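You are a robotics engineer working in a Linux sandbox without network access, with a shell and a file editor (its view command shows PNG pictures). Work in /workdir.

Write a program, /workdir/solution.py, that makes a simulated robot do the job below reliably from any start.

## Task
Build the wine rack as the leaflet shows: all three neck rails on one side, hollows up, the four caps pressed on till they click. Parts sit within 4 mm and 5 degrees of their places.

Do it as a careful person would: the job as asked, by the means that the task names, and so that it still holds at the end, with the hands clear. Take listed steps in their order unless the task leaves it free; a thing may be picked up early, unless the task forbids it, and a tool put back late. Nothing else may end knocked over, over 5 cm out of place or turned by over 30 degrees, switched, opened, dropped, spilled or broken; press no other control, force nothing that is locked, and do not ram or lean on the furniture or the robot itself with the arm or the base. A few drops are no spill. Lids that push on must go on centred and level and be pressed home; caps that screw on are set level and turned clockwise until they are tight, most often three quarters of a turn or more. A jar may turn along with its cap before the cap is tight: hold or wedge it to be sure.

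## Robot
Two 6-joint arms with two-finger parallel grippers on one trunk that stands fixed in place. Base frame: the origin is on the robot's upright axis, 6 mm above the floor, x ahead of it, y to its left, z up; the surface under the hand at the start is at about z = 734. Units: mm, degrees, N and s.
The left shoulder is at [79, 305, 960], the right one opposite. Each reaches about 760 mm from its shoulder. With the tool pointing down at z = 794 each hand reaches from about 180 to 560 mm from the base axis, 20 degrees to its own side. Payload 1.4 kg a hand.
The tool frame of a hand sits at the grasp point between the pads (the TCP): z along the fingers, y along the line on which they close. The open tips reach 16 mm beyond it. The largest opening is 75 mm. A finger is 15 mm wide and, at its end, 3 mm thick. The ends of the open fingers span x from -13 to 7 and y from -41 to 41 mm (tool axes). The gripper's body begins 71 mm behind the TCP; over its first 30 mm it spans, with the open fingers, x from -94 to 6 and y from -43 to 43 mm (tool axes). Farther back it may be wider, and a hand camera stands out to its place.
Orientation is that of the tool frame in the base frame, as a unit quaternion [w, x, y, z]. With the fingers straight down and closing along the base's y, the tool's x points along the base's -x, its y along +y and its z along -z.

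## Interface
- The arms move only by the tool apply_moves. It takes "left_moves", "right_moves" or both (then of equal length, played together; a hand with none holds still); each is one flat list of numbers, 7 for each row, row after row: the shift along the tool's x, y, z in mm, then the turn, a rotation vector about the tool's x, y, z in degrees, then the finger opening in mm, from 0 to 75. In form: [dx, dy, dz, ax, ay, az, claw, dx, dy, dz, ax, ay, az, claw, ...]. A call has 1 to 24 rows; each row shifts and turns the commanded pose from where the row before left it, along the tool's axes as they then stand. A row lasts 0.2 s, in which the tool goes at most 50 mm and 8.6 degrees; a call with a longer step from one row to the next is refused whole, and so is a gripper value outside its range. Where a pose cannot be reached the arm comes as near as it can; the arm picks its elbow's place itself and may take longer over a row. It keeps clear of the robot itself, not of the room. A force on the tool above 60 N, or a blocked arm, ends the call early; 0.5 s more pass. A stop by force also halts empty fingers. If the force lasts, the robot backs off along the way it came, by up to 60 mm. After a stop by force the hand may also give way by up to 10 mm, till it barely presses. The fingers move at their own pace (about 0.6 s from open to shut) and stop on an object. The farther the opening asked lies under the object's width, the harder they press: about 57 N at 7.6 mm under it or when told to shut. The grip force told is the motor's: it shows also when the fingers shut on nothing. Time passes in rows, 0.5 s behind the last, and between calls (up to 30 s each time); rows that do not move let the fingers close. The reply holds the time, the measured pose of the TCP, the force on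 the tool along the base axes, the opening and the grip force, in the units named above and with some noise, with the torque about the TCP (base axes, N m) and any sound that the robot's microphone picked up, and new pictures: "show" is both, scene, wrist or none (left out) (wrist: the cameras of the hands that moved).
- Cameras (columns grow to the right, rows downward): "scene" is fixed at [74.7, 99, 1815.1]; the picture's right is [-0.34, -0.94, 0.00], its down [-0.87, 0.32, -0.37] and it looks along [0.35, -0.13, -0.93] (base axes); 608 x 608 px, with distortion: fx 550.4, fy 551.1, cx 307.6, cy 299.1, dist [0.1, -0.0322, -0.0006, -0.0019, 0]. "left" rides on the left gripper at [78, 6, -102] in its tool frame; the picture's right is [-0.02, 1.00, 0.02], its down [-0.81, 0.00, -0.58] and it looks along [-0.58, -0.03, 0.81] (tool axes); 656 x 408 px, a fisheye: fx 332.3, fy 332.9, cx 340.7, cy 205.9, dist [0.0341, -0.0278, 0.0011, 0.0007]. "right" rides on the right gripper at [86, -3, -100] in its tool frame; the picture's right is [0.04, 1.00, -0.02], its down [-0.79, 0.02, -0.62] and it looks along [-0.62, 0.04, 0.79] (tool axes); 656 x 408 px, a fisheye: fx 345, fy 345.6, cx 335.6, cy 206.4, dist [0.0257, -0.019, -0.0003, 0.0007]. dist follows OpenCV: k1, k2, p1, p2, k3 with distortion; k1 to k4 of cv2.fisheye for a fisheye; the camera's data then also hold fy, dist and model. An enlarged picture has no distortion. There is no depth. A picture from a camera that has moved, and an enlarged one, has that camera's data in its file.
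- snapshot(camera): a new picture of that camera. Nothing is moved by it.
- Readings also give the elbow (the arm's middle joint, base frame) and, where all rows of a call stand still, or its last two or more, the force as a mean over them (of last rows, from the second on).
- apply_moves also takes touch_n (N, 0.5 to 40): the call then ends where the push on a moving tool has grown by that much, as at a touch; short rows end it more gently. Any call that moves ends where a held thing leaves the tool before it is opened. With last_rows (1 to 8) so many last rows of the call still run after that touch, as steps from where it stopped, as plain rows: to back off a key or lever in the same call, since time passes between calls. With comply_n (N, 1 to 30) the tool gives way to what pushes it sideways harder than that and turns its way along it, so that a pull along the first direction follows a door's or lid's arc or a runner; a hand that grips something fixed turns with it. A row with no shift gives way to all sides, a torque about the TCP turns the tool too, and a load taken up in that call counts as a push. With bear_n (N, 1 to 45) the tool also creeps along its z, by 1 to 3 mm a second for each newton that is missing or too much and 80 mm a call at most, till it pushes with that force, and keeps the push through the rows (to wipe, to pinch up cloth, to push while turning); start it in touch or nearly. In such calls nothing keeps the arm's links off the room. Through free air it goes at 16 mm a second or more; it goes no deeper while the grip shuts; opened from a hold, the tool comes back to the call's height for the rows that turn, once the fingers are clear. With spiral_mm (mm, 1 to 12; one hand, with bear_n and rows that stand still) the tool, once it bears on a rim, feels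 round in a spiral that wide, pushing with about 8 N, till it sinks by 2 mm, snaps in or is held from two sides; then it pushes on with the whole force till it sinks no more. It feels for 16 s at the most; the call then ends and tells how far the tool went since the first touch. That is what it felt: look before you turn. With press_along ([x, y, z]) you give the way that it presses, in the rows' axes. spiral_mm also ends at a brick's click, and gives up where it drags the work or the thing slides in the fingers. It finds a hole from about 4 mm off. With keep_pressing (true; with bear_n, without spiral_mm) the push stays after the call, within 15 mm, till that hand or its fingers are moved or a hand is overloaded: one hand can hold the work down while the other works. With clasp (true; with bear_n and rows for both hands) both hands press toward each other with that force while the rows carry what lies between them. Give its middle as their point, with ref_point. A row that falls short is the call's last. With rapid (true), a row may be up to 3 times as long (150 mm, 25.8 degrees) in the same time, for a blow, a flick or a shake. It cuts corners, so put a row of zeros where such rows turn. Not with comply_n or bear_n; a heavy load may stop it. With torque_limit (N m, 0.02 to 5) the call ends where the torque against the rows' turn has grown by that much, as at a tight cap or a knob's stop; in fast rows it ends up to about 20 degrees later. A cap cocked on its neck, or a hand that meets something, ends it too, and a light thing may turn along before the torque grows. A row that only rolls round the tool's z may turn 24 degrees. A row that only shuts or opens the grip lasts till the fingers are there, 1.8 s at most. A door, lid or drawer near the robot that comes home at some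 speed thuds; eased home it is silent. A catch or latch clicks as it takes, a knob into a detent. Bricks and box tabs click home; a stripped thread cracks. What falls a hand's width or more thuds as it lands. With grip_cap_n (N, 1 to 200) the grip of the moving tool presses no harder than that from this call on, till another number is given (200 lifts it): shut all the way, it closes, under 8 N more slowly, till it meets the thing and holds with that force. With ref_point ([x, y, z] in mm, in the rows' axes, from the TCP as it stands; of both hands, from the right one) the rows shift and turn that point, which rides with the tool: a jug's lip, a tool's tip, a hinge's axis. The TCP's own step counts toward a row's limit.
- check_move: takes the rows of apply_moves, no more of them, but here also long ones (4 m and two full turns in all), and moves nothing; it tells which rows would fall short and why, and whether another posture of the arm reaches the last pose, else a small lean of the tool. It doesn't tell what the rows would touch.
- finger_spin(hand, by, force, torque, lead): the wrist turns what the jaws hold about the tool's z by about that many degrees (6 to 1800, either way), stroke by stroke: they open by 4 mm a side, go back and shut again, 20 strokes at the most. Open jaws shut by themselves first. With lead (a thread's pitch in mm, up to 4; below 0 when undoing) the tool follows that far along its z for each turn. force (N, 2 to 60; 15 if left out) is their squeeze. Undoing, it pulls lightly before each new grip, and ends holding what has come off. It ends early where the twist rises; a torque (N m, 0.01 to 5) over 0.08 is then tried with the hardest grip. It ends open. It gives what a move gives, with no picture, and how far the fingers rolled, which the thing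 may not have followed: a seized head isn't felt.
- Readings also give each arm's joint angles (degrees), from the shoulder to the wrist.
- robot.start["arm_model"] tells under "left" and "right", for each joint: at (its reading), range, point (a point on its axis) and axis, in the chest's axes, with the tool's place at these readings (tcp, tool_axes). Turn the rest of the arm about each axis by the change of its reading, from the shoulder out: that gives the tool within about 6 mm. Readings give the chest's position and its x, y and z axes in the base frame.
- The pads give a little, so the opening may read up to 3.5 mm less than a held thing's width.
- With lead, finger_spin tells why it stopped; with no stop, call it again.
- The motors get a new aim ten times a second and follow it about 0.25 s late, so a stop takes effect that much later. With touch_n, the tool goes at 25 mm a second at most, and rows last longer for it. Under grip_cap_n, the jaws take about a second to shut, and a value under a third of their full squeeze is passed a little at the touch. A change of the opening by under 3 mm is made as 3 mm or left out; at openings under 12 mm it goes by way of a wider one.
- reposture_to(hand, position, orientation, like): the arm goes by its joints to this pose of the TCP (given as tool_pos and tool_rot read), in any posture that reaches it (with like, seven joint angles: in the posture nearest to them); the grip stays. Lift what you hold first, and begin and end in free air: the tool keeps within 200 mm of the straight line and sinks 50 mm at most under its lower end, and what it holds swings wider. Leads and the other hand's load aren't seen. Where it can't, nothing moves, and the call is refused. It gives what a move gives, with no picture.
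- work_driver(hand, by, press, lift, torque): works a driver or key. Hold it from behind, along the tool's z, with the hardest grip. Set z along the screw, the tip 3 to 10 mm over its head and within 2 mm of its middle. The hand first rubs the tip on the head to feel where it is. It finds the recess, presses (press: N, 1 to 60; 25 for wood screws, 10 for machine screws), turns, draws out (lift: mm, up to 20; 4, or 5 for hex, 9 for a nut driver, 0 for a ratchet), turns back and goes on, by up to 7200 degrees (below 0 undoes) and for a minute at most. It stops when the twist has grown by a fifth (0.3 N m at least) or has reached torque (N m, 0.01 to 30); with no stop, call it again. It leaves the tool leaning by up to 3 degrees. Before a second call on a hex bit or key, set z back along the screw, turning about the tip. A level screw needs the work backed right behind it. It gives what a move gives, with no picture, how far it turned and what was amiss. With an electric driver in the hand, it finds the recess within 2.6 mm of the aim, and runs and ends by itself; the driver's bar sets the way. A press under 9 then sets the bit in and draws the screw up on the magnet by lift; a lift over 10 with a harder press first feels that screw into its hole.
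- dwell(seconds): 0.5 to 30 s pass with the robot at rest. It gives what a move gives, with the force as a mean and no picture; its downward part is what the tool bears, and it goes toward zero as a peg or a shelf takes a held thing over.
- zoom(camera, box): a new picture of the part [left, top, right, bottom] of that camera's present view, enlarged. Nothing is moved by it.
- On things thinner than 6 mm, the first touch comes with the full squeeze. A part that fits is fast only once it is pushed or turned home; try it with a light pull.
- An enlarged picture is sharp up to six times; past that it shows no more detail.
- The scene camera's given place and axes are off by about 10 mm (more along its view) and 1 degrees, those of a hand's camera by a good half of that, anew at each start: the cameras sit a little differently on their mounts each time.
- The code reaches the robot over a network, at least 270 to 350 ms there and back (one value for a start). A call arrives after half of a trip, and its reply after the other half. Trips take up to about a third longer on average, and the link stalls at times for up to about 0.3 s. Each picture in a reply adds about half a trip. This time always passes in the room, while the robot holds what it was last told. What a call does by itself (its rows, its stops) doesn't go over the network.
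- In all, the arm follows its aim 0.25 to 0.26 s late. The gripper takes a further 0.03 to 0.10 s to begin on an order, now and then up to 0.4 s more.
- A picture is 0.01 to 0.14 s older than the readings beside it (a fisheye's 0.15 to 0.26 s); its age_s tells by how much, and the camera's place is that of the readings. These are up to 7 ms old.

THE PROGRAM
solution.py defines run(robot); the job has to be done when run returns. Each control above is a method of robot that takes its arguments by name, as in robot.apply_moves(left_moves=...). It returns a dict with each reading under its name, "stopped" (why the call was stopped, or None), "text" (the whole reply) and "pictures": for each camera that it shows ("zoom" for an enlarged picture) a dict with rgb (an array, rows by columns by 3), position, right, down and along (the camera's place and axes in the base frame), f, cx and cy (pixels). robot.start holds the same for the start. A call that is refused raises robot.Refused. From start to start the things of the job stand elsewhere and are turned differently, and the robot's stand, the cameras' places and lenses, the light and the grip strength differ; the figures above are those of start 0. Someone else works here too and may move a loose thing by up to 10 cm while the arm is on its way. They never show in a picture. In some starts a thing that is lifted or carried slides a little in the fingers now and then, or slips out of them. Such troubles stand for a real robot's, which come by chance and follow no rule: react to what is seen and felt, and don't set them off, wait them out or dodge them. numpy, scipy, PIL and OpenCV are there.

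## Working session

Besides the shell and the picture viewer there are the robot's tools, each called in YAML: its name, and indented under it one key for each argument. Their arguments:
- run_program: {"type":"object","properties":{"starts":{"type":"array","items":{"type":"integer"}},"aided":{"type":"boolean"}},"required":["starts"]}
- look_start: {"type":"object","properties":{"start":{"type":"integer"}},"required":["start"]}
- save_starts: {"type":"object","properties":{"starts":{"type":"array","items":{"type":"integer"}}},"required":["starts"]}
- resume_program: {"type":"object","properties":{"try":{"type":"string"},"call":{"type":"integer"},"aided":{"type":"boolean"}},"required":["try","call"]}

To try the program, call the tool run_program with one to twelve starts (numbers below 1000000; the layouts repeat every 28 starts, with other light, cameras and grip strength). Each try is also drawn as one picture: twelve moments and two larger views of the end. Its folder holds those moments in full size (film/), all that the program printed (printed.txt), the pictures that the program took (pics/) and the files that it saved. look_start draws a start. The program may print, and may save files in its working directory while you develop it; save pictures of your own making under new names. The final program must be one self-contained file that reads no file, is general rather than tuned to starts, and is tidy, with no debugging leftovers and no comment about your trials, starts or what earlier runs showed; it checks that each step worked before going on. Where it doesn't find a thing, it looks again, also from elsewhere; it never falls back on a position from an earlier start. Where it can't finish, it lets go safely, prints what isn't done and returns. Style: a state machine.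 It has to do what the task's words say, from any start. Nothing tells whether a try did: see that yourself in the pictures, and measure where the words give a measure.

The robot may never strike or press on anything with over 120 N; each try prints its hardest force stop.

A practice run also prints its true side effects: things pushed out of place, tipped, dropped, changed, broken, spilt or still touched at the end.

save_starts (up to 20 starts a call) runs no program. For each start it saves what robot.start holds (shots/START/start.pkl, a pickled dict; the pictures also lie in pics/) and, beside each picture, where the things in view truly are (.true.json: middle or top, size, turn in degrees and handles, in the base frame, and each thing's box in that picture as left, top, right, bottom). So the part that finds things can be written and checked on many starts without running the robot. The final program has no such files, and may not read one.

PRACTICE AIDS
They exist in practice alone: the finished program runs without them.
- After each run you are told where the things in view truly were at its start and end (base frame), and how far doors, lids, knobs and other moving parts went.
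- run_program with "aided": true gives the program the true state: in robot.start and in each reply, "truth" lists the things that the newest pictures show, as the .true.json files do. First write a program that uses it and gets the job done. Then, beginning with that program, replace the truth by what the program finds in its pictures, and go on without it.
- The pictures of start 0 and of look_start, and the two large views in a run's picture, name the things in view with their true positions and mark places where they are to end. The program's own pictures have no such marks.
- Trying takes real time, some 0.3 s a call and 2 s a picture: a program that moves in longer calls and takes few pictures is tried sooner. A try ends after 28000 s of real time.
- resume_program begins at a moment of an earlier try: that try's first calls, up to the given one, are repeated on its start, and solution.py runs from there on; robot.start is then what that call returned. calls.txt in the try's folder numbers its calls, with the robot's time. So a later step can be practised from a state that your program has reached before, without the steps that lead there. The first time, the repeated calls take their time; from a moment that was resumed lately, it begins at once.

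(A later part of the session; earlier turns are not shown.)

```bash
cd /workdir; ls; ls src dev runs; wc -l src/*.py
```

```text
dev
pics
runs
shots
solution.py
src
start0
v
dev:
V005.pkl
V005b.pkl
ba0.py
build.py
cal1.pkl
cal12.pkl
cal17.pkl
cal8.pkl
debug_tail.py
ed.py
fit0.py
head2.py
kin.py
mont.py
parts1.pkl
parts12.pkl
parts17.pkl
parts8.pkl
probe_arm.py
probe_col.py
probe_head.py
rt.py
sol.py
soldbg.py
t1.py
t10.py
t11.py
t12.py
t13.py
t14.py
t15.py
t16.py
t17.py
t18.py
t19.py
t2.py
t20.py
t21.py
t22.py
t23.py
t24.py
t24b.py
t24c.py
t25.py
t26.py
t27.py
t28.py
t29.py
t3.py
t30.py
t4.py
t5.py
t6.py
t7.py
t8.py
t9.py
tools.py
world0.pkl
world1.pkl
world12.pkl
world14.pkl
world17.pkl
world19.pkl
world2.pkl
world23.pkl
world26.pkl
world3.pkl
world4.pkl
world5.pkl
world6.pkl
world7.pkl
world8.pkl
world9.pkl
x1.py

runs:
003_start16
005_start16
006_start16
007_start1
007_start12
007_start17
007_start8
008_start0
008_start1
008_start12
008_start14
008_start17
008_start19
008_start2
008_start23
008_start26
008_start7
009_start28
009_start29
009_start30
009_start31
009_start32
009_start33
009_start34
009_start35
009_start36
009_start37
010_start1
010_start17
010_start3
011_start1
012_start0
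012_start14
012_start17
012_start19
012_start23
012_start26
012_start3
012_start6
012_start7
012_start8
013_start0
013_start1
013_start2
014_start0
015_start0
015_start2
016_start0
016_start2

src:
00_head.py
10_geometry.py
20_shapes.py
30_view.py
40_world.py
50_find.py
60_plan.py
70_arms.py
80_job.py
   19 src/00_head.py
  146 src/10_geometry.py
  174 src/20_shapes.py
  116 src/30_view.py
  337 src/40_world.py
  197 src/50_find.py
  388 src/60_plan.py
   97 src/70_arms.py
  305 src/80_job.py
 1779 total
```

```bash
cd /workdir; cat src/00_head.py src/10_geometry.py src/20_shapes.py
```

```text
"""Builds the wine rack of the leaflet with two soft arms and their hand cameras.

Outlines of the parts are fitted to the hand cameras' pictures. One Kalman filter holds
the places of all parts together with the errors of the arms' own readings, so every
picture sharpens both. A state machine (Job) works through the leaflet part by part.
Units are mm, degrees and N; poses are 4 x 4 matrices in the robot's base frame.
"""
import copy
import itertools
from collections import Counter
from dataclasses import dataclass
from functools import cached_property

import cv2
import numpy as np
from scipy import ndimage
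from scipy.optimize import linear_sum_assignment
from scipy.sparse.csgraph import dijkstra
from scipy.spatial.transform import Rotation
# ---------------------------------------------------------------- rigid motions

X, Y, Z = np.eye(3)
RAD = np.pi / 180
inv = np.linalg.inv


def norm(v):
    return np.linalg.norm(v, axis=-1)


def unit(v):
    return v / (norm(v)[..., None] + 1e-12)


def wrap(angle):
    return (angle + 180) % 360 - 180


def shift(x=0., y=0., z=0.):
    """Translation; arrays give a stack of poses."""
    p = np.stack(np.broadcast_arrays(x, y, z), -1)
    T = np.tile(np.eye(4), p.shape[:-1] + (1, 1))
    T[..., :3, 3] = p
    return T


def turn(axis, angle):
    """Rotation about 'x', 'y' or 'z'; an array of angles gives a stack of poses."""
    i, j = {'x': (1, 2), 'y': (2, 0), 'z': (0, 1)}[axis]
    c, s = np.cos(np.radians(angle)), np.sin(np.radians(angle))
    T = np.tile(np.eye(4), np.shape(angle) + (1, 1))
    T[..., i, i], T[..., i, j], T[..., j, i], T[..., j, j] = c, -s, s, c
    return T


def twist(v):
    """Pose from a shift and a rotation vector."""
    T = shift(*v[:3])
    T[:3, :3] = Rotation.from_rotvec(v[3:], degrees=True).as_matrix()
    return T


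def untwist(T):
    return np.r_[T[:3, 3], Rotation.from_matrix(T[:3, :3]).as_rotvec(degrees=True)]


def carry(T, points):
    """The points moved by a pose, or by each of a stack of poses."""
    origin = T[:3, 3] if T.ndim == 2 else T[..., None, :3, 3]
    return np.asarray(points, float) @ np.swapaxes(T[..., :3, :3], -1, -2) + origin


def between(a, b, step):
    """Poses on the straight way from a (left out) to b, at most step mm or step / 5 degrees apart."""
    motion = untwist(inv(a) @ b)
    n = int(max(norm(motion[:3]), 5 * norm(motion[3:])) / step) + 1
    return [a @ twist(motion * (i + 1) / n) for i in range(n)]


def heading(T):
    return np.degrees(np.arctan2(T[..., 1, 0], T[..., 0, 0]))


def scaled(T, scale):
    return shift(*(scale - 1) * T[:3, 3]) @ T


def adjoint(T):
    """Maps a small motion in the frame T (mm, degrees) to a screw of the base frame."""
    R, A = T[:3, :3], np.zeros((6, 6))
    A[:3, :3], A[3:, 3:] = R, R * RAD
    A[:3, 3:] = np.cross(T[:3, 3], R.T).T * RAD
    return A


def grid(*axes):
    """All combinations of the given values, as one flat array for each axis."""
    return [a.ravel() for a in np.meshgrid(*axes, indexing='ij')]


def in_batches(function, items, size):
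    """Applies a function to an array bit by bit, which saves memory."""
    return np.concatenate([[]] + [function(items[i:i + size]) for i in range(0, len(items), size)])


# ---------------------------------------------------------------- arm kinematics

SIDES, OTHER = {'left': 1, 'right': -1}, {'left': 'right', 'right': 'left'}
FOOT = {side: np.array([60., 300 * sign, 960]) for side, sign in SIDES.items()}
SHOULDER, UPPER_ARM, FOREARM, CRANK, WRIST = 20., 264., 252.24, 13.76, 74.
TOOL = np.array([44., 0, 166.3])
JOINT_LOW = np.array([-148., -88, 27, -88, -88, -118])
JOINT_HIGH = np.array([148., 118, 175, 88, 88, 118])
LINK_WEIGHTS = np.array([13.7, 9.8, 4.9, 9.8])
JOINT_TRAVEL = np.array([7, 7, 6, 4, 3, 2])     # about how many mm a degree of each joint moves the hand


def joints_for(side, T):
    """Joint angles that put the tool at T; NaN where the arm is too short."""
    wrist = T[..., :3, 3] - T[..., :3, :3] @ TOOL - FOOT[side]
    azimuth = np.degrees(np.arctan2(wrist[..., 1], wrist[..., 0]))
    L = turn('z', -azimuth) @ T
    pitch = np.arctan2(L[..., 0, 2], L[..., 2, 2]) % (2 * np.pi)
    c, s = np.cos(pitch), np.sin(pitch)
    sway = np.arcsin(np.clip(L[..., 1, 2], -1, 1))
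    roll = np.arctan2(s * L[..., 2, 1] - c * L[..., 0, 1], c * L[..., 0, 0] - s * L[..., 2, 0])
    r, z = norm(wrist[..., :2]) - SHOULDER - WRIST * s, wrist[..., 2] - WRIST * c
    cosine = (r * r + z * z - UPPER_ARM ** 2 - FOREARM ** 2) / (2 * UPPER_ARM * FOREARM)
    bend = np.arccos(np.where(np.abs(cosine) <= 1, cosine, np.nan))
    lift = np.arctan2(r, z) - np.arctan2(FOREARM * np.sin(bend), UPPER_ARM + FOREARM * np.cos(bend))
    elbow = bend + CRANK * RAD
    return np.degrees(np.stack([azimuth * RAD, lift, elbow, pitch - lift - elbow, -sway, roll], -1))


def links_at(side, q):
    """The frames of the six joints and of the tool for the joint angles q."""
    q = np.moveaxis(q, -1, 0)
    steps = [shift(*FOOT[side]) @ turn('z', q[0]), shift(SHOULDER) @ turn('y', q[1]),
             shift(z=UPPER_ARM) @ turn('y', q[2] - CRANK), shift(z=FOREARM) @ turn('y', q[3] + CRANK),
             shift(z=WRIST) @ turn('x', q[4]), turn('z', q[5]), shift(*TOOL)]
    return list(itertools.accumulate(steps, np.matmul))


def joint_axes(links):
    """A point on the axis of each joint, and the directions of these axes."""
    return (np.array([T[..., :3, 3] for T in links[:6]]),
            np.array([T[..., :3, i] for T, i in zip(links, (2, 1, 1, 1, 0, 2))]))


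def weight_torques(side, q):
    """What the arm's own weight puts on joints 2 to 5, in N m."""
    points, axes = joint_axes(links_at(side, q))
    masses = np.array([points[1:3].mean(0), points[2:4].mean(0), points[4], points[4] + 60 * axes[5]])
    levers = [np.cross(masses[j - 1:] - points[j], axes[j])[..., 2] / 1000 for j in range(1, 5)]
    return np.stack([np.tensordot(LINK_WEIGHTS[j:], lever, 1) for j, lever in enumerate(levers)], -1)


def joint_room(q):
    """Degrees left to the nearest joint limit; negative if out of reach."""
    return np.nan_to_num(np.minimum(q - JOINT_LOW, JOINT_HIGH - q).min(-1), nan=-90)


def tool_pose(x, y, z, yaw=0., tilt=0.):
    """Fingers down, the camera looking toward yaw, then the tips swung that way by tilt."""
    return shift(x, y, z) @ turn('z', yaw) @ turn('y', 180 - tilt)
# ---------------------------------------------------------------- shapes
# An edge is sampled in short pieces: [middle, direction times length, normal, normal].
# The normals are those of the two faces that meet there, times the faces' widths.

def straight_edge(a, b, normal_1, normal_2, step=6):
    a, b = np.asarray(a, float), np.asarray(b, float)
    n = max(1, round(norm(b - a) / step))
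    return [[a + (i + .5) / n * (b - a), (b - a) / n, normal_1, normal_2] for i in range(n)]


def round_edge(centre, radius, normal_1, normal_2, n=18):
    """A level circle; its normals are given as (outward, upward)."""
    spokes = turn('z', np.arange(n) * 360 / n)[:, :3, 0]
    return [[centre + radius * u, np.cross(Z, u) * 2 * np.pi * radius / n,
             normal_1[0] * u + normal_1[1] * Z, normal_2[0] * u + normal_2[1] * Z] for u in spokes]


def outside(excess):
    """Signed distance to a box, from a point's excess over it along each axis."""
    return norm(np.maximum(excess, 0)) + np.minimum(excess.max(-1), 0)


class Bar:
    """A flat-bottomed solid along x whose top follows the heights zs."""

    def __init__(self, xs, zs, width):
        self.xs, self.zs = np.array(xs, float), np.array(zs, float)
        self.low = np.array([xs[0], -width / 2, 0])
        self.high = np.array([xs[-1], width / 2, max(zs)])
        corners = np.c_[np.r_[xs[0], xs, xs[-1]], np.zeros(len(xs) + 2), np.r_[0, zs, 0]]
        sides = np.roll(corners, -1, 0) - corners
        normals, half = np.cross(sides, Y), width / 2 * Y
        self.edges = []
        for i, (corner, side, normal) in enumerate(zip(corners, sides, normals)):
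            for out in (half, -half):
                self.edges += straight_edge(corner + out, corner + side + out,
                                            unit(normal) * width, unit(out) * min(zs))
            if unit(normal) @ unit(normals[i - 1]) < .85:
                self.edges += straight_edge(corner - half, corner + half, unit(normal) * min(zs),
                                            unit(normals[i - 1]) * min(zs), 4 + width / 100)

    def hides(self, points, rays, reach):
        a, b = (self.low - points) / rays, (self.high - points) / rays
        enter = np.maximum(np.minimum(a, b).max(1), 1)
        leave = np.minimum(np.maximum(a, b).min(1), reach)
        hit = enter < leave
        inner = points[hit, None] + rays[hit, None] * np.linspace(enter[hit], leave[hit], 9).T[..., None]
        hit[hit] = (inner[..., 2] < np.interp(inner[..., 0], self.xs, self.zs)).any(1)
        return hit

    def distance(self, points):
        return outside(np.maximum(self.low - points, points - self.high))


class Rod:
    """An upright round solid with a profile of (radius, height) that narrows at the top.

    A small crease says that its circles show only where they bound it.
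    """

    def __init__(self, profile, x=0, y=0, crease=1., facets=24):
        self.axis, profile = np.array([x, y, 0.]), np.array(profile, float)
        (self.radius, self.bottom), self.shoulder, self.top = profile[0], profile[1, 1], profile[-1, 1]
        sides = np.diff(profile, axis=0)
        normals = np.vstack([[0, -20], np.c_[sides[:, 1], -sides[:, 0]], [0, profile[-1, 0]]])
        self.edges = []
        for (radius, z), below, above in zip(profile, normals, normals[1:]):
            self.edges += round_edge(self.axis + z * Z, radius, crease * below, crease * above)
        for a, b, normal in zip(profile, profile[1:], unit(normals[1:]) / 100):
            for angle in np.arange(facets) * 360 / facets:
                here, before, after = (np.array([turn('z', angle + k * 180 / facets)[:3, 0], Z])
                                       for k in (0, -1, 1))
                self.edges += straight_edge(self.axis + a @ here, self.axis + b @ here,
                                            normal @ before, normal @ after, 5)

    def hides(self, points, rays, reach):
        points = points - self.axis
        a, b = (self.bottom - points[:, 2]) / rays[:, 2], (self.shoulder - points[:, 2]) / rays[:, 2]
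        enter, leave = np.maximum(np.minimum(a, b), .7), np.minimum(np.maximum(a, b), reach)
        nearest = np.clip(-(points * rays)[:, :2].sum(1) / (rays ** 2)[:, :2].sum(1), enter, leave)
        return (enter < leave) & (norm((points + rays * nearest[:, None])[:, :2]) < .98 * self.radius)

    def distance(self, points):
        z = points[..., 2]
        return outside(np.stack([norm((points - self.axis)[..., :2]) - self.radius,
                                 np.maximum(self.bottom - z, z - self.top)], -1))


class Shape:
    """A part at its nominal size; the origin is the middle of its underside."""

    def __init__(self, size, solids, holes=()):
        self.size, self.solids = np.array(size, float), solids
        self.box = np.transpose(grid((-.5, .5), (-.5, .5), (0, 1))) * size
        rims = [round_edge(np.array([x, 0, size[2] - 1.2]), 6.2, (0, 8), (0, 8)) for x in holes]
        self.edges = np.concatenate([solid.edges for solid in solids] + rims)


PEG_X, PEG_Y, PEG_RADIUS, PEG_LENGTH = 112., 80., 6., 58.
BOARD, RAIL, SLEEVE, TIE, CAP = 18., 34., 70., 12., 22.
CORNERS = [(i * PEG_X, j * PEG_Y) for i in (-1, 1) for j in (-1, 1)]


def peg(foot, x=0, y=0):
    top = foot + PEG_LENGTH
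    return Rod([(PEG_RADIUS, foot), (PEG_RADIUS, top - 1.8), (PEG_RADIUS - 1.8, top)], x, y)


def rail(radius, depth):
    """A rail with two round hollows of this radius and depth."""
    x = radius * np.sin(np.linspace(-1, 1, 11) * np.arccos(1 - depth / radius))
    z = RAIL - depth + radius - np.sqrt(radius ** 2 - x ** 2)
    bar = Bar(np.r_[-130, x - 50, x + 50, 130], np.r_[RAIL, z, z, RAIL], 22)
    return Shape((260, 22, RAIL), [bar], (-PEG_X, PEG_X))


SHAPES = {
    'base': Shape((270, 194, BOARD + PEG_LENGTH), [Bar((-134.5, 134.5), (17.5, 17.5), 193)]
                  + [peg(BOARD, x, y) for x, y in CORNERS]),
    'neck rail': rail(17, 10),
    'bottle rail': rail(40, 16),
    'upright': Shape((22, 22, SLEEVE + PEG_LENGTH),
                     [Rod([(10.9, 0), (10.9, SLEEVE - 1), (9.9, SLEEVE)]), peg(SLEEVE)]),
    'side tie': Shape((194, 22, TIE), [Bar((-97, 97), (TIE, TIE), 22)], (-PEG_Y, PEG_Y)),
    'cap': Shape((26, 26, CAP), [Rod([(12.9, 0), (12.9, 15.5), (6, CAP)], crease=.001)]),
}
RAILS = ('neck rail', 'bottle rail')
BARS, ROUND = (*RAILS, 'side tie'), ('upright', 'cap')
KIT = {'base': 1, 'neck rail': 3, 'bottle rail': 3, 'upright': 8, 'side tie': 2, 'cap': 4}


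@dataclass(eq=False)
class Seat:
    """A place in the rack: its pose in the base's frame, and how far the pegs stand above that."""
    kind: str
    anchor: np.ndarray
    depth: float
    part: object = None


def leaflet():
    """The steps of the leaflet in their order, each a list of seats."""
    steps, stub = [], PEG_LENGTH - RAIL
    for z in BOARD + (RAIL + SLEEVE) * np.arange(3):
        steps.append([Seat(kind, shift(0, y, z), PEG_LENGTH) for kind, y in zip(RAILS, (-PEG_Y, PEG_Y))])
        steps.append([Seat('upright', shift(x, y, z + RAIL), stub) for x, y in CORNERS])
    steps[-1] = [Seat('side tie', shift(x, 0, z + RAIL) @ turn('z', 90), stub) for x in (-PEG_X, PEG_X)]
    return steps + [[Seat('cap', shift(x, y, z + RAIL + TIE), stub - TIE) for x, y in CORNERS]]


# The shelf and the pedestals that the arms stand on.
SHELF, SHELF_PLACE = Bar((-140, 156), (60, 60), 920), np.array([0, 0, 812.])
PEDESTALS = [Rod([(60, 872), (60, 1020)], *foot[:2]) for foot in FOOT.values()]

# Balls that fill the upper arm, the forearm and the wrist: x, y, z and radius in the frame of each link.
ARM_BALLS = {1: [(0, 0, z, 42) for z in (0, 53, 106, 159, 212)],
             2: [(0, 0, 0, 50), (-25, 0, 55, 48), (-18, 0, 110, 40), (-10, 0, 160, 38), (0, 0, 210, 40)],
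             3: [(0, 0, 0, 46), (0, 0, 40, 38), (-62, 0, 50, 38), (-62, 0, 78, 38)]}

# Cross-sections of a finger in the tool frame: z, front x, rear x, thickness.
FINGER = np.array([[16, 6, -5, 3], [-13.8, 6, -32, 8], [-36, 6, -60, 17], [-50, 6, -97, 23], [-90, 6, -97, 26]])


def finger_corners(sign, gap):
    """For each cross-section: inner front, inner rear, outer rear and outer front corner."""
    return np.array([[(x, sign * (gap / 2 + y), z) for x, y in ((front, 0), (rear, 0), (rear, thick), (front, thick))]
                     for z, front, rear, thick in FINGER])


def finger_edges(gap):
    """The edges that bound the fingers as their own camera sees them."""
    lines = np.array([[(5.6, 2.39, 16), (5.72, 7.67, -13.8)], [(5.72, 7.67, -13.8), (5.9, 19.35, -42)],
                      [(-2.9, -.71, 16), (-55.2, 2.47, -42)]]) + gap / 2 * Y
    return np.concatenate([straight_edge(a, b, X, -X, 3)[1:-1] for a, b in np.r_[lines, lines * (1, -1, 1)]])
```

```bash
cd /workdir; cat src/30_view.py src/40_world.py
```

```text
# ---------------------------------------------------------------- pictures

def read_pose(reply, side):
    T = shift(*reply[side + '_tool_pos'])
    T[:3, :3] = Rotation.from_quat(np.roll(reply[side + '_tool_rot'], -1)).as_matrix()
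    return T


class View:
    """A picture of a hand camera, with the hand's readings at that time."""

    def __init__(self, side, picture, reply):
        self.side, self.rgb = side, picture['rgb']
        self.reading, self.gap = read_pose(reply, side), reply[side + '_finger_gap']
        self.focal = np.array([picture['f'], picture.get('fy', picture['f'])])
        self.centre = np.array([picture['cx'], picture['cy']])
        self.size = np.array(self.rgb.shape[1::-1])
        self.fisheye = np.r_[picture['dist'][::-1], 1] if picture.get('model') == 'fisheye' else None
        self.pose = shift(*picture['position'])
        self.pose[:3, :3] = Rotation.from_matrix(
            np.c_[picture['right'], picture['down'], picture['along']]).as_matrix()
        self.open = np.ones(self.rgb.shape[:2], bool)
        self.bare = None

    def pixels(self, points):
        """Where points of the camera's frame show in the picture."""
        if self.fisheye is None:
            return points[..., :2] / np.maximum(points[..., 2:], 1) * self.focal + self.centre
        r = norm(points[..., :2]) + 1e-9
        angle = np.minimum(np.arctan2(r, points[..., 2]), 1.5)
        stretch = angle * np.polyval(self.fisheye, angle ** 2) / r
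        return points[..., :2] * stretch[..., None] * self.focal + self.centre

    def project(self, points):
        return self.pixels(carry(inv(self.pose), points))

    def lookup(self, image, uv, *layer):
        """Values of a map over the picture at the pixels uv; zero outside."""
        inside = ((uv >= 0) & (uv <= self.size - 1)).all(-1)
        i = np.clip(uv + .5, 0, self.size - 1).astype(int)
        return image[(*layer, i[..., 1], i[..., 0])] * inside

    def mask_hand(self, mount):
        """Closes the pixels that show the hand itself or lie outside the lens."""
        closed = np.zeros(self.open.shape, np.uint8)
        half = max(45, self.gap / 2 + 27)
        pieces = [np.transpose(grid((6, -90), (-half, half), (-62, -95)))]
        for sign in (-1, 1):
            corners = finger_corners(sign, self.gap)
            pieces += [corners[i:i + 2].reshape(-1, 3) for i in range(len(FINGER) - 1)]
        for corners in pieces:
            points = np.linspace(corners[:, None], corners[None], 5).reshape(-1, 3)
            uv = np.clip(self.pixels(carry(inv(mount), points)), -2e4, 2e4)
            cv2.fillConvexPoly(closed, cv2.convexHull(uv.round().astype(np.int32)), 1)
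        if self.fisheye is not None:
            regions, _ = ndimage.label(self.rgb.max(2) < 6)
            closed[np.isin(regions, regions[[0, 0, -1, -1], [0, -1, 0, -1]]) & (regions > 0)] = 1
        self.open = cv2.distanceTransform(1 - closed, cv2.DIST_L2, 3) > self.focal[0] / 85
        self.open[:3] = self.open[-3:] = self.open[:, :3] = self.open[:, -3:] = False

    def colour(self):
        """Brightness and two colour differences, weighted for finding edges."""
        r, g, b = np.moveaxis(self.rgb.astype(np.float32), 2, 0)
        return np.dstack([.35 * r + .5 * g + .15 * b, 1.5 * (r - g), .7 * (g - b)])

    def redness(self):
        smooth = cv2.GaussianBlur(self.rgb.astype(np.float32), (0, 0), .8) + 6
        return np.log(smooth[..., 0] / smooth[..., 1])

    @cached_property
    def edge_maps(self):
        """How well each pixel lies on an edge of each of 8 directions: sharp, and smeared."""
        smooth = cv2.GaussianBlur(self.colour(), (0, 0), .7)
        gx, gy = cv2.Sobel(smooth, -1, 1, 0) / 8, cv2.Sobel(smooth, -1, 0, 1) / 8
        xx, xy, yy = (gx * gx).sum(2), (gx * gy).sum(2), (gy * gy).sum(2)
        sharp, smeared, width = [], [], max(2, self.focal[0] / 250)
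        for c, s in turn('z', np.arange(8) * 22.5)[:, :2, 0].astype(np.float32):
            along = np.abs(c * c * xx + 2 * c * s * xy + s * s * yy)
            edge = np.maximum(np.sqrt(np.abs(xx + yy - along)) - 1.5 * np.sqrt(along), 0) ** 2
            edge = (255 * edge / (edge + 16)).astype(np.uint8) * self.open
            sharp.append(edge)
            smeared.append(cv2.GaussianBlur(cv2.dilate(cv2.blur(edge, (2, 2)), np.ones((5, 5))), (0, 0), width))
        return np.array(sharp), np.array(smeared)

    def edge_support(self, uv, direction, smeared=False):
        layer = np.round(np.arctan2(direction[..., 1], direction[..., 0]) * 8 / np.pi).astype(int) % 8
        return self.lookup(self.edge_maps[smeared], uv, layer) / 255

    def edges_across(self, uv, direction, reach, keep=5):
        """The clearest edges on a line across each outline piece: offsets, and trust from 0 to 1."""
        normal = direction[:, ::-1] * (-1, 1)
        steps = np.arange(-reach - 2, reach + 2.1, .5)
        line = uv[:, None] + steps[:, None] * normal[:, None]
        spacing, colour = max(1, self.focal[0] / 500), self.colour()
        profile = np.mean([cv2.remap(colour, (line + k * spacing * direction[:, None]).astype(np.float32), None,
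                                     cv2.INTER_CUBIC, borderMode=cv2.BORDER_REPLICATE) for k in range(-2, 3)], 0)
        slope = 2 * norm(ndimage.gaussian_filter1d(profile, 1.4, axis=1, order=1))
        before, here, after = slope[:, 3:-5], slope[:, 4:-4], slope[:, 5:-3]
        peak = (here > before) & (here >= after) & (here > 1.5)
        offset = steps[4:-4] + peak * .25 * (before - after) / np.minimum(before - 2 * here + after, -1e-6)
        best = np.argsort(-(peak * here), axis=1)[:, :keep]
        trust = peak * here ** 2 / (here ** 2 + 20)
        return np.take_along_axis(offset, best, 1), np.take_along_axis(trust, best, 1)


def visible_pieces(edges, eyes, focal):
    """Which edge pieces show from each eye (in the shape's frame), and which of them bound it."""
    a, b = (eyes @ edges[:, k].T - (edges[:, 0] * edges[:, k]).sum(1) for k in (2, 3))
    bounding = a * b < 0
    return bounding | (np.minimum(a, b) * focal > 2.5 * (eyes ** 2).sum(-1)[..., None]), bounding


def hidden_by(solids, eye, points):
    """Which points lie behind the solids, all in the solids' frame."""
    rays, reach = unit(eye - points) + 1e-9, norm(eye - points)
    return np.any([solid.hides(points, rays, reach) for solid in solids], 0)
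# ---------------------------------------------------------------- the estimate of the world

TABLE_HEIGHT = 735.
SCALE, TABLE = 0, 1

# What is unknown about each arm, with its spread before any picture is taken.
ARM_UNKNOWNS = {
    'offset': [1.8, 1.2, 2, 2.8, 2.5, 2],       # of each joint's reading
    'sag': [.1, .3, .6, .8],                    # of joints 2 to 5, degrees for each N m
    'play': [.11],                              # of joint 1, which no weight holds to one side
    'foot': [2, 2, 2, .5, .8, 0],
    'tool': [.7, .7, 1, .3, .3, 0],
    'mount': [5, 5, 8, .6, .6, .6],             # of the camera
    'drift': [.4, .4, .4, .08, .08, .08],       # whatever else changes with the posture
}
FADING = {'play': 40, 'drift': 200}             # mm of travel after which these are new
ON_TABLE = np.array([1, 1, 0, 0, 0, .5])    # how a thing can shift on the table
IN_FINGERS = np.array([1, .1, 1, .1, 1.5, .1])      # and how between the pads


@dataclass(eq=False)
class Part:
    kind: str
    states: slice
    holder: object = 'table'    # 'table', the side of a hand, or the base
    anchor: np.ndarray = None   # the pose in the holder's frame, which the states correct
    troubles: int = 0


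@dataclass
class Outline:
    """The edge pieces that a picture should show, one row for each."""
    owner: np.ndarray       # index of the part; the fingers come last
    uv: np.ndarray
    direction: np.ndarray
    length: np.ndarray      # pixels
    bounding: np.ndarray
    jacobian: np.ndarray    # of uv by the states

    @property
    def normal(self):
        return self.direction[:, ::-1] * (-1, 1)

    @property
    def across(self):
        """How far each state moves each piece across itself."""
        return np.einsum('ni,nij->nj', self.normal, self.jacobian)


class World:
    """Kalman filter over the kit's scale, the table's height, the arms' errors and the parts' poses."""

    def __init__(self, readings):
        self.x, self.cov = np.zeros(0), np.zeros((0, 0))
        self.extend([.05, 12])
        self.arm = {side: {name: self.extend(spread) for name, spread in ARM_UNKNOWNS.items()} for side in SIDES}
        self.readings, self.mounts, self.table_redness, self.parts = dict(readings), {}, {}, []
        self.random = np.random.default_rng(0)

    def extend(self, spread):
        n = len(self.x)
        self.x, self.cov = np.r_[self.x, np.zeros(len(spread))], np.pad(self.cov, (0, len(spread)))
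        self.cov[n:, n:] = np.diag(np.square(spread))
        return slice(n, len(self.x))

    @property
    def scale(self):
        return 1 + self.x[SCALE]

    @property
    def table(self):
        return TABLE_HEIGHT + self.x[TABLE]

    def moved(self, side, reading):
        """Takes a hand's new reading; errors that belong to the old posture fade."""
        step = untwist(inv(self.readings[side]) @ reading)
        self.readings[side] = reading
        for name, travel in FADING.items():
            states, keep = self.arm[side][name], np.exp(-(norm(step[:3]) + 3 * norm(step[3:])) / travel)
            self.x[states] *= keep
            self.cov[states] *= keep
            self.cov[:, states] *= keep
            self.cov[states, states] += np.diag(np.square(ARM_UNKNOWNS[name])) * (1 - keep ** 2)

    def joint_errors(self, side, q):
        arm, errors = self.arm[side], np.zeros_like(q)
        errors[..., :1], errors[..., 1:5] = self.x[arm['play']], self.x[arm['sag']] * weight_torques(side, q)
        return errors + self.x[arm['offset']]

    def arm_ends(self, side):
        """The errors of an arm's foot and of its tool, as poses."""
        arm, foot = self.arm[side], shift(*FOOT[side])
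        return foot @ twist(self.x[arm['foot']]) @ inv(foot), twist(self.x[arm['tool']] + self.x[arm['drift']])

    def links(self, side, q):
        """Where the joints and the tool truly are when the joints read q."""
        foot, tool = self.arm_ends(side)
        links = [foot @ T for T in links_at(side, q + self.joint_errors(side, q))]
        return links[:6] + [links[6] @ tool]

    def joints(self, side, poses):
        """What the joints read when the tool is truly at these poses."""
        foot, tool = self.arm_ends(side)
        q = joints_for(side, inv(foot) @ poses @ inv(tool))
        return q - self.joint_errors(side, q - self.joint_errors(side, q))

    def hand_frame(self, side, reading):
        """The true pose of a tool that reads so, and its screw for each state."""
        arm, q, J = self.arm[side], joints_for(side, reading), np.zeros((6, len(self.x)))
        links = self.links(side, q)
        points, axes = joint_axes(links)
        screws = np.c_[np.cross(points, axes), axes].T * RAD
        J[:, arm['offset']], J[:, arm['play']] = screws, screws[:, :1]
        J[:, arm['sag']] = screws[:, 1:5] * weight_torques(side, q)
        J[:, arm['foot']] = adjoint(shift(*FOOT[side]))
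        J[:, arm['tool']] = J[:, arm['drift']] = adjoint(links[6])
        return links[6], J

    def hand(self, side):
        return self.hand_frame(side, self.readings[side])[0]

    def mount(self, side):
        return self.mounts[side] @ twist(self.x[self.arm[side]['mount']])

    def part_frame(self, part):
        """The pose of a part, and its screw for each state."""
        anchor = part.anchor
        if part.holder == 'table':
            T, J = shift(z=self.table), np.zeros((6, len(self.x)))
            J[2, TABLE] = 1
        elif part.holder in SIDES:
            T, J = self.hand_frame(part.holder, self.readings[part.holder])
        else:
            T, J = self.part_frame(part.holder)
            J[:3, SCALE] += T[:3, :3] @ anchor[:3, 3]
            anchor = scaled(anchor, self.scale)
        T = T @ anchor @ twist(self.x[part.states])
        J[:, part.states] = adjoint(T)
        return T, J

    def pose(self, part):
        return self.part_frame(part)[0]

    def add(self, kind, pose, spread):
        part = Part(kind, self.extend([0] * 6))
        self.parts.append(part)
        self.lay(part, pose, spread)
        return part

    def lay(self, part, pose, spread):
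        self.attach(part, 'table', shift(z=-self.table) @ pose)
        self.loosen(part, spread)

    def attach(self, part, holder, anchor):
        part.holder, part.anchor = holder, anchor
        self.x[part.states] = self.cov[part.states] = self.cov[:, part.states] = 0

    def loosen(self, part, spread, frame=None):
        """The part may have moved by this spread: along the base's axes, or in the given frame."""
        pose = self.pose(part)
        A = inv(adjoint(pose)) @ adjoint(shift(*pose[:3, 3]) if frame is None else frame) * spread
        self.cov[part.states, part.states] += A @ A.T

    def fuse(self, part, twin):
        """Takes two estimates of one part to be the same."""
        for noise in (25, .01):
            (A, by_part), (B, by_twin) = self.part_frame(part), self.part_frame(twin)
            J = inv(adjoint(A)) @ (by_part - by_twin)
            gain = self.cov @ J.T @ inv(J @ self.cov @ J.T + noise * np.eye(6))
            self.x += gain @ untwist(inv(A) @ B @ turn('z', 180 * (A[:3, 0] @ B[:3, 0] < 0)))
            self.cov -= gain @ J @ self.cov

    def grip(self, part):
        """The pose of the tool that holds a part, in the part's frame."""
        return inv(part.anchor @ twist(self.x[part.states]))

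    def resting(self, but=None):
        """The kind and the pose of each part that is not in a hand."""
        return [(part.kind, self.pose(part)) for part in self.parts if part is not but and part.holder not in SIDES]

    def distance(self, points, things, limit=70.):
        """How far the points are from the nearest of these things, up to a limit."""
        flat = points.reshape(-1, 3)
        distance, (x, y, z) = np.full(len(flat), limit), flat.T.copy()
        for kind, pose in things:
            box = carry(pose, SHAPES[kind].box * self.scale)
            low, high = box.min(0) - limit, box.max(0) + limit
            near = np.flatnonzero((x > low[0]) & (x < high[0]) & (y > low[1]) & (y < high[1]) & (z < high[2]))
            local = carry(inv(pose), flat[near]) / self.scale
            for solid in SHAPES[kind].solids:
                distance[near] = np.minimum(distance[near], solid.distance(local) * self.scale)
        return distance.reshape(points.shape[:-1])

    def hidden(self, eye, points):
        hidden = hidden_by([SHELF], eye - SHELF_PLACE, points - SHELF_PLACE)
        for part in self.parts:
            into = inv(self.pose(part))
            hidden |= hidden_by(SHAPES[part.kind].solids, carry(into, eye) / self.scale, carry(into, points) / self.scale)
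        return hidden

    def outline(self, view):
        """Puts the view at its estimated pose and lists the edges that it should show.

        While no part is known these are the fingers' edges, which tell where the camera sits.
        """
        hand, by_hand = self.hand_frame(view.side, view.reading)
        view.pose = hand @ self.mount(view.side)
        eye, by_camera = view.pose[:3, 3], by_hand.copy()
        by_camera[:, self.arm[view.side]['mount']] = adjoint(view.pose)
        bodies = [(SHAPES[part.kind].edges, self.scale, *self.part_frame(part)) for part in self.parts]
        if not bodies:
            bodies.append((finger_edges(view.gap), 1, hand, by_hand))
        rows = []
        for index, (edges, scale, T, _) in enumerate(bodies):
            shown, bounding = visible_pieces(edges, carry(inv(T), eye) / scale, view.focal[0])
            arm, piece = np.moveaxis(edges[shown, :2] @ T[:3, :3].T, 1, 0)
            rows.append(np.c_[np.full(len(arm), index), bounding[shown], T[:3, 3] + scale * arm, scale * piece,
                              arm * (index < len(self.parts))])
        rows = np.concatenate(rows)
        rows[:, 4] = np.maximum(rows[:, 4], self.table + 1)     # the foot of a part is lost in its shadow
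        keep = view.lookup(view.open, view.project(rows[:, 2:5]))
        keep[keep] = ~self.hidden(eye, rows[keep, 2:5])
        rows = rows[keep | (rows[:, 0] == len(self.parts))]
        owner, points = rows[:, 0].astype(int), rows[:, 2:5]
        uv = view.project(points)
        by_point = np.stack([view.project(points + .01 * axis) - uv for axis in (X, Y, Z)], -1) * 100
        piece = (by_point @ rows[:, 5:8, None])[..., 0]
        by_screw = np.concatenate([by_point, np.cross(points[:, None], by_point)], -1)
        jacobian = np.zeros((len(uv), 2, len(self.x)))
        for index, body in enumerate(bodies):
            jacobian[owner == index] = by_screw[owner == index] @ (body[3] - by_camera)
        jacobian[..., SCALE] += (by_point @ rows[:, 8:11, None])[..., 0]
        return Outline(owner, uv, unit(piece), norm(piece), rows[:, 1] > 0, jacobian)

    def rough_fit(self, view, outline):
        """Searches the likely states for those that lay the outline on edges of the picture."""
        values, vectors = np.linalg.eigh(self.cov)
        root = vectors * np.sqrt(np.maximum(values, 0))
        weight = outline.length * (.3 + outline.bounding)
        weight /= np.sqrt(np.bincount(outline.owner, weight))[outline.owner]
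        weight /= weight.sum()
        shares, sizes, modes = np.linalg.svd(outline.across @ root * np.sqrt(weight)[:, None], full_matrices=False)
        telling = shares ** 2 @ (sizes ** 2 / (sizes ** 2 + .3))
        pieces = self.random.choice(len(weight), 300, p=(weight + telling / telling.sum()) / 2)
        root = root @ modes[:12].T
        motions, best = (outline.jacobian[pieces] @ root).reshape(-1, 12), np.zeros((1, 12))
        for width in (1.3, .7, .4, .25, .15, .08):
            tries = best[self.random.integers(len(best), size=800)] + width * self.random.normal(size=(800, 12))
            tries = np.r_[best, tries]
            uv = outline.uv[pieces] + (tries @ motions.T).reshape(len(tries), -1, 2)
            score = view.edge_support(uv, outline.direction[pieces], True).mean(1) - .002 * (tries ** 2).sum(1)
            best = tries[np.argsort(-score)[:20]]
        self.x = self.x + root @ best[0]

    def prepare(self, view):
        """Tells a view where it was taken, and which pixels show the hand and the bare table."""
        view.pose = self.hand_frame(view.side, view.reading)[0] @ self.mount(view.side)
        view.mask_hand(self.mount(view.side))
        view.bare = ndimage.binary_erosion(view.redness() < self.table_redness[view.side])

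    def observe(self, view, doubt=0):
        """Fits the states to a picture, with so many times more drift than usual. Gives its agreement."""
        self.moved(view.side, view.reading)
        drift = self.arm[view.side]['drift']
        self.cov[drift, drift] += np.diag(np.square(ARM_UNKNOWNS['drift'])) * doubt ** 2
        prior, information, blur = self.x.copy(), np.zeros_like(self.cov), None
        for final in (2, .8, .6, .6):
            outline = self.outline(view)
            if len(outline.uv) < 15:
                break
            if blur is None:
                spread = np.sqrt(((outline.jacobian[::3] @ self.cov) * outline.jacobian[::3]).sum((1, 2)))
                blur = np.clip(np.percentile(spread, 98) * .7, 1, view.focal[0] / 100)
                if blur > view.focal[0] / 140:
                    self.rough_fit(view, outline)
                    outline = self.outline(view)
            information = self.settle(view, outline, prior, blur, min(blur, final))
            blur = min(blur, final)
        self.cov = np.linalg.solve(np.eye(len(prior)) + self.cov @ information, self.cov)
        self.cov = (self.cov + self.cov.T) / 2
        return self.agreement(view)

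    def track(self, view, parts):
        """Observes a view, letting these parts have shifted ever farther till they fit. Gives their shares."""
        self.moved(view.side, view.reading)
        prior, fits, unsure = (self.x, self.cov), [], parts
        for doubt, times in enumerate((.7, 4, 12, 12)):
            self.x, self.cov = (values.copy() for values in prior)
            for part in parts:
                spread, frame = (IN_FINGERS, self.hand(part.holder)) if part.holder in SIDES else (ON_TABLE, None)
                if not isinstance(part.holder, Part):
                    self.loosen(part, spread * (times if part in unsure else .7), frame)
            agreement = self.observe(view, min(doubt, 2))
            shares = np.array([agreement[part][1] for part in parts])
            fits.append((shares.sum() - .05 * doubt, self.x, self.cov, shares))
            if min(shares) > .75:
                break
            if not doubt:
                unsure = list(itertools.compress(parts, shares <= .75))
        _, self.x, self.cov, shares = max(fits, key=lambda fit: fit[0])
        return shares

    def settle(self, view, outline, prior, first_blur, last_blur):
        """Draws the outline onto the edges near it, ever more choosily. Gives the information gained."""
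        offset, trust = view.edges_across(outline.uv, outline.direction, round(2.5 * first_blur + 1))
        J = outline.across
        used = np.flatnonzero(J.any(0))
        J, start, link = J[:, used], self.x[used], self.cov[:, used]
        worth = np.minimum(outline.length, 12) * (.5 + .5 * outline.bounding) / 5
        worth /= np.sqrt(1 + np.bincount(outline.owner, worth) / 100)[outline.owner]
        for blur in np.geomspace(first_blur, last_blur, 6):
            near = trust * np.exp(-.5 * ((offset - (J @ (self.x[used] - start))[:, None]) / blur) ** 2)
            total = near.sum(1) + 1e-9
            weight = worth * total / (total + .25) * min(1, 1.5 / blur) ** 2
            H = J.T @ (J * weight[:, None])
            pull = J.T @ (weight * (near * offset).sum(1) / total) + H @ (start - prior[used])
            self.x = prior + link @ np.linalg.solve(np.eye(len(used)) + H @ link[used], pull)
        information = np.zeros_like(self.cov)
        information[np.ix_(used, used)] = H
        return information

    def agreement(self, view):
        """For each part, with all that it carries: the pixels of outline that should show, and the share that does.

        The share is that along the part's worst axis, as the sides of a bar say nothing about its ends.
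        """
        outline = self.outline(view)
        if not len(outline.uv):
            return {part: (0, 0) for part in self.parts}
        offset, trust = view.edges_across(outline.uv, outline.direction, 3)
        found = ((np.abs(offset) < 1.3) & (trust > .2)).any(1)
        weight, agreement = outline.length * (.5 + .5 * outline.bounding), {}
        for part in self.parts:
            motions = unit(np.swapaxes(outline.jacobian[..., part.states][..., :3], 1, 2))
            facing = weight[:, None] * (motions * outline.normal[:, None]).sum(2) ** 2
            agreement[part] = facing.sum(0).max(), ((found @ facing + 8) / (facing.sum(0) + 10)).min()
        return agreement
```

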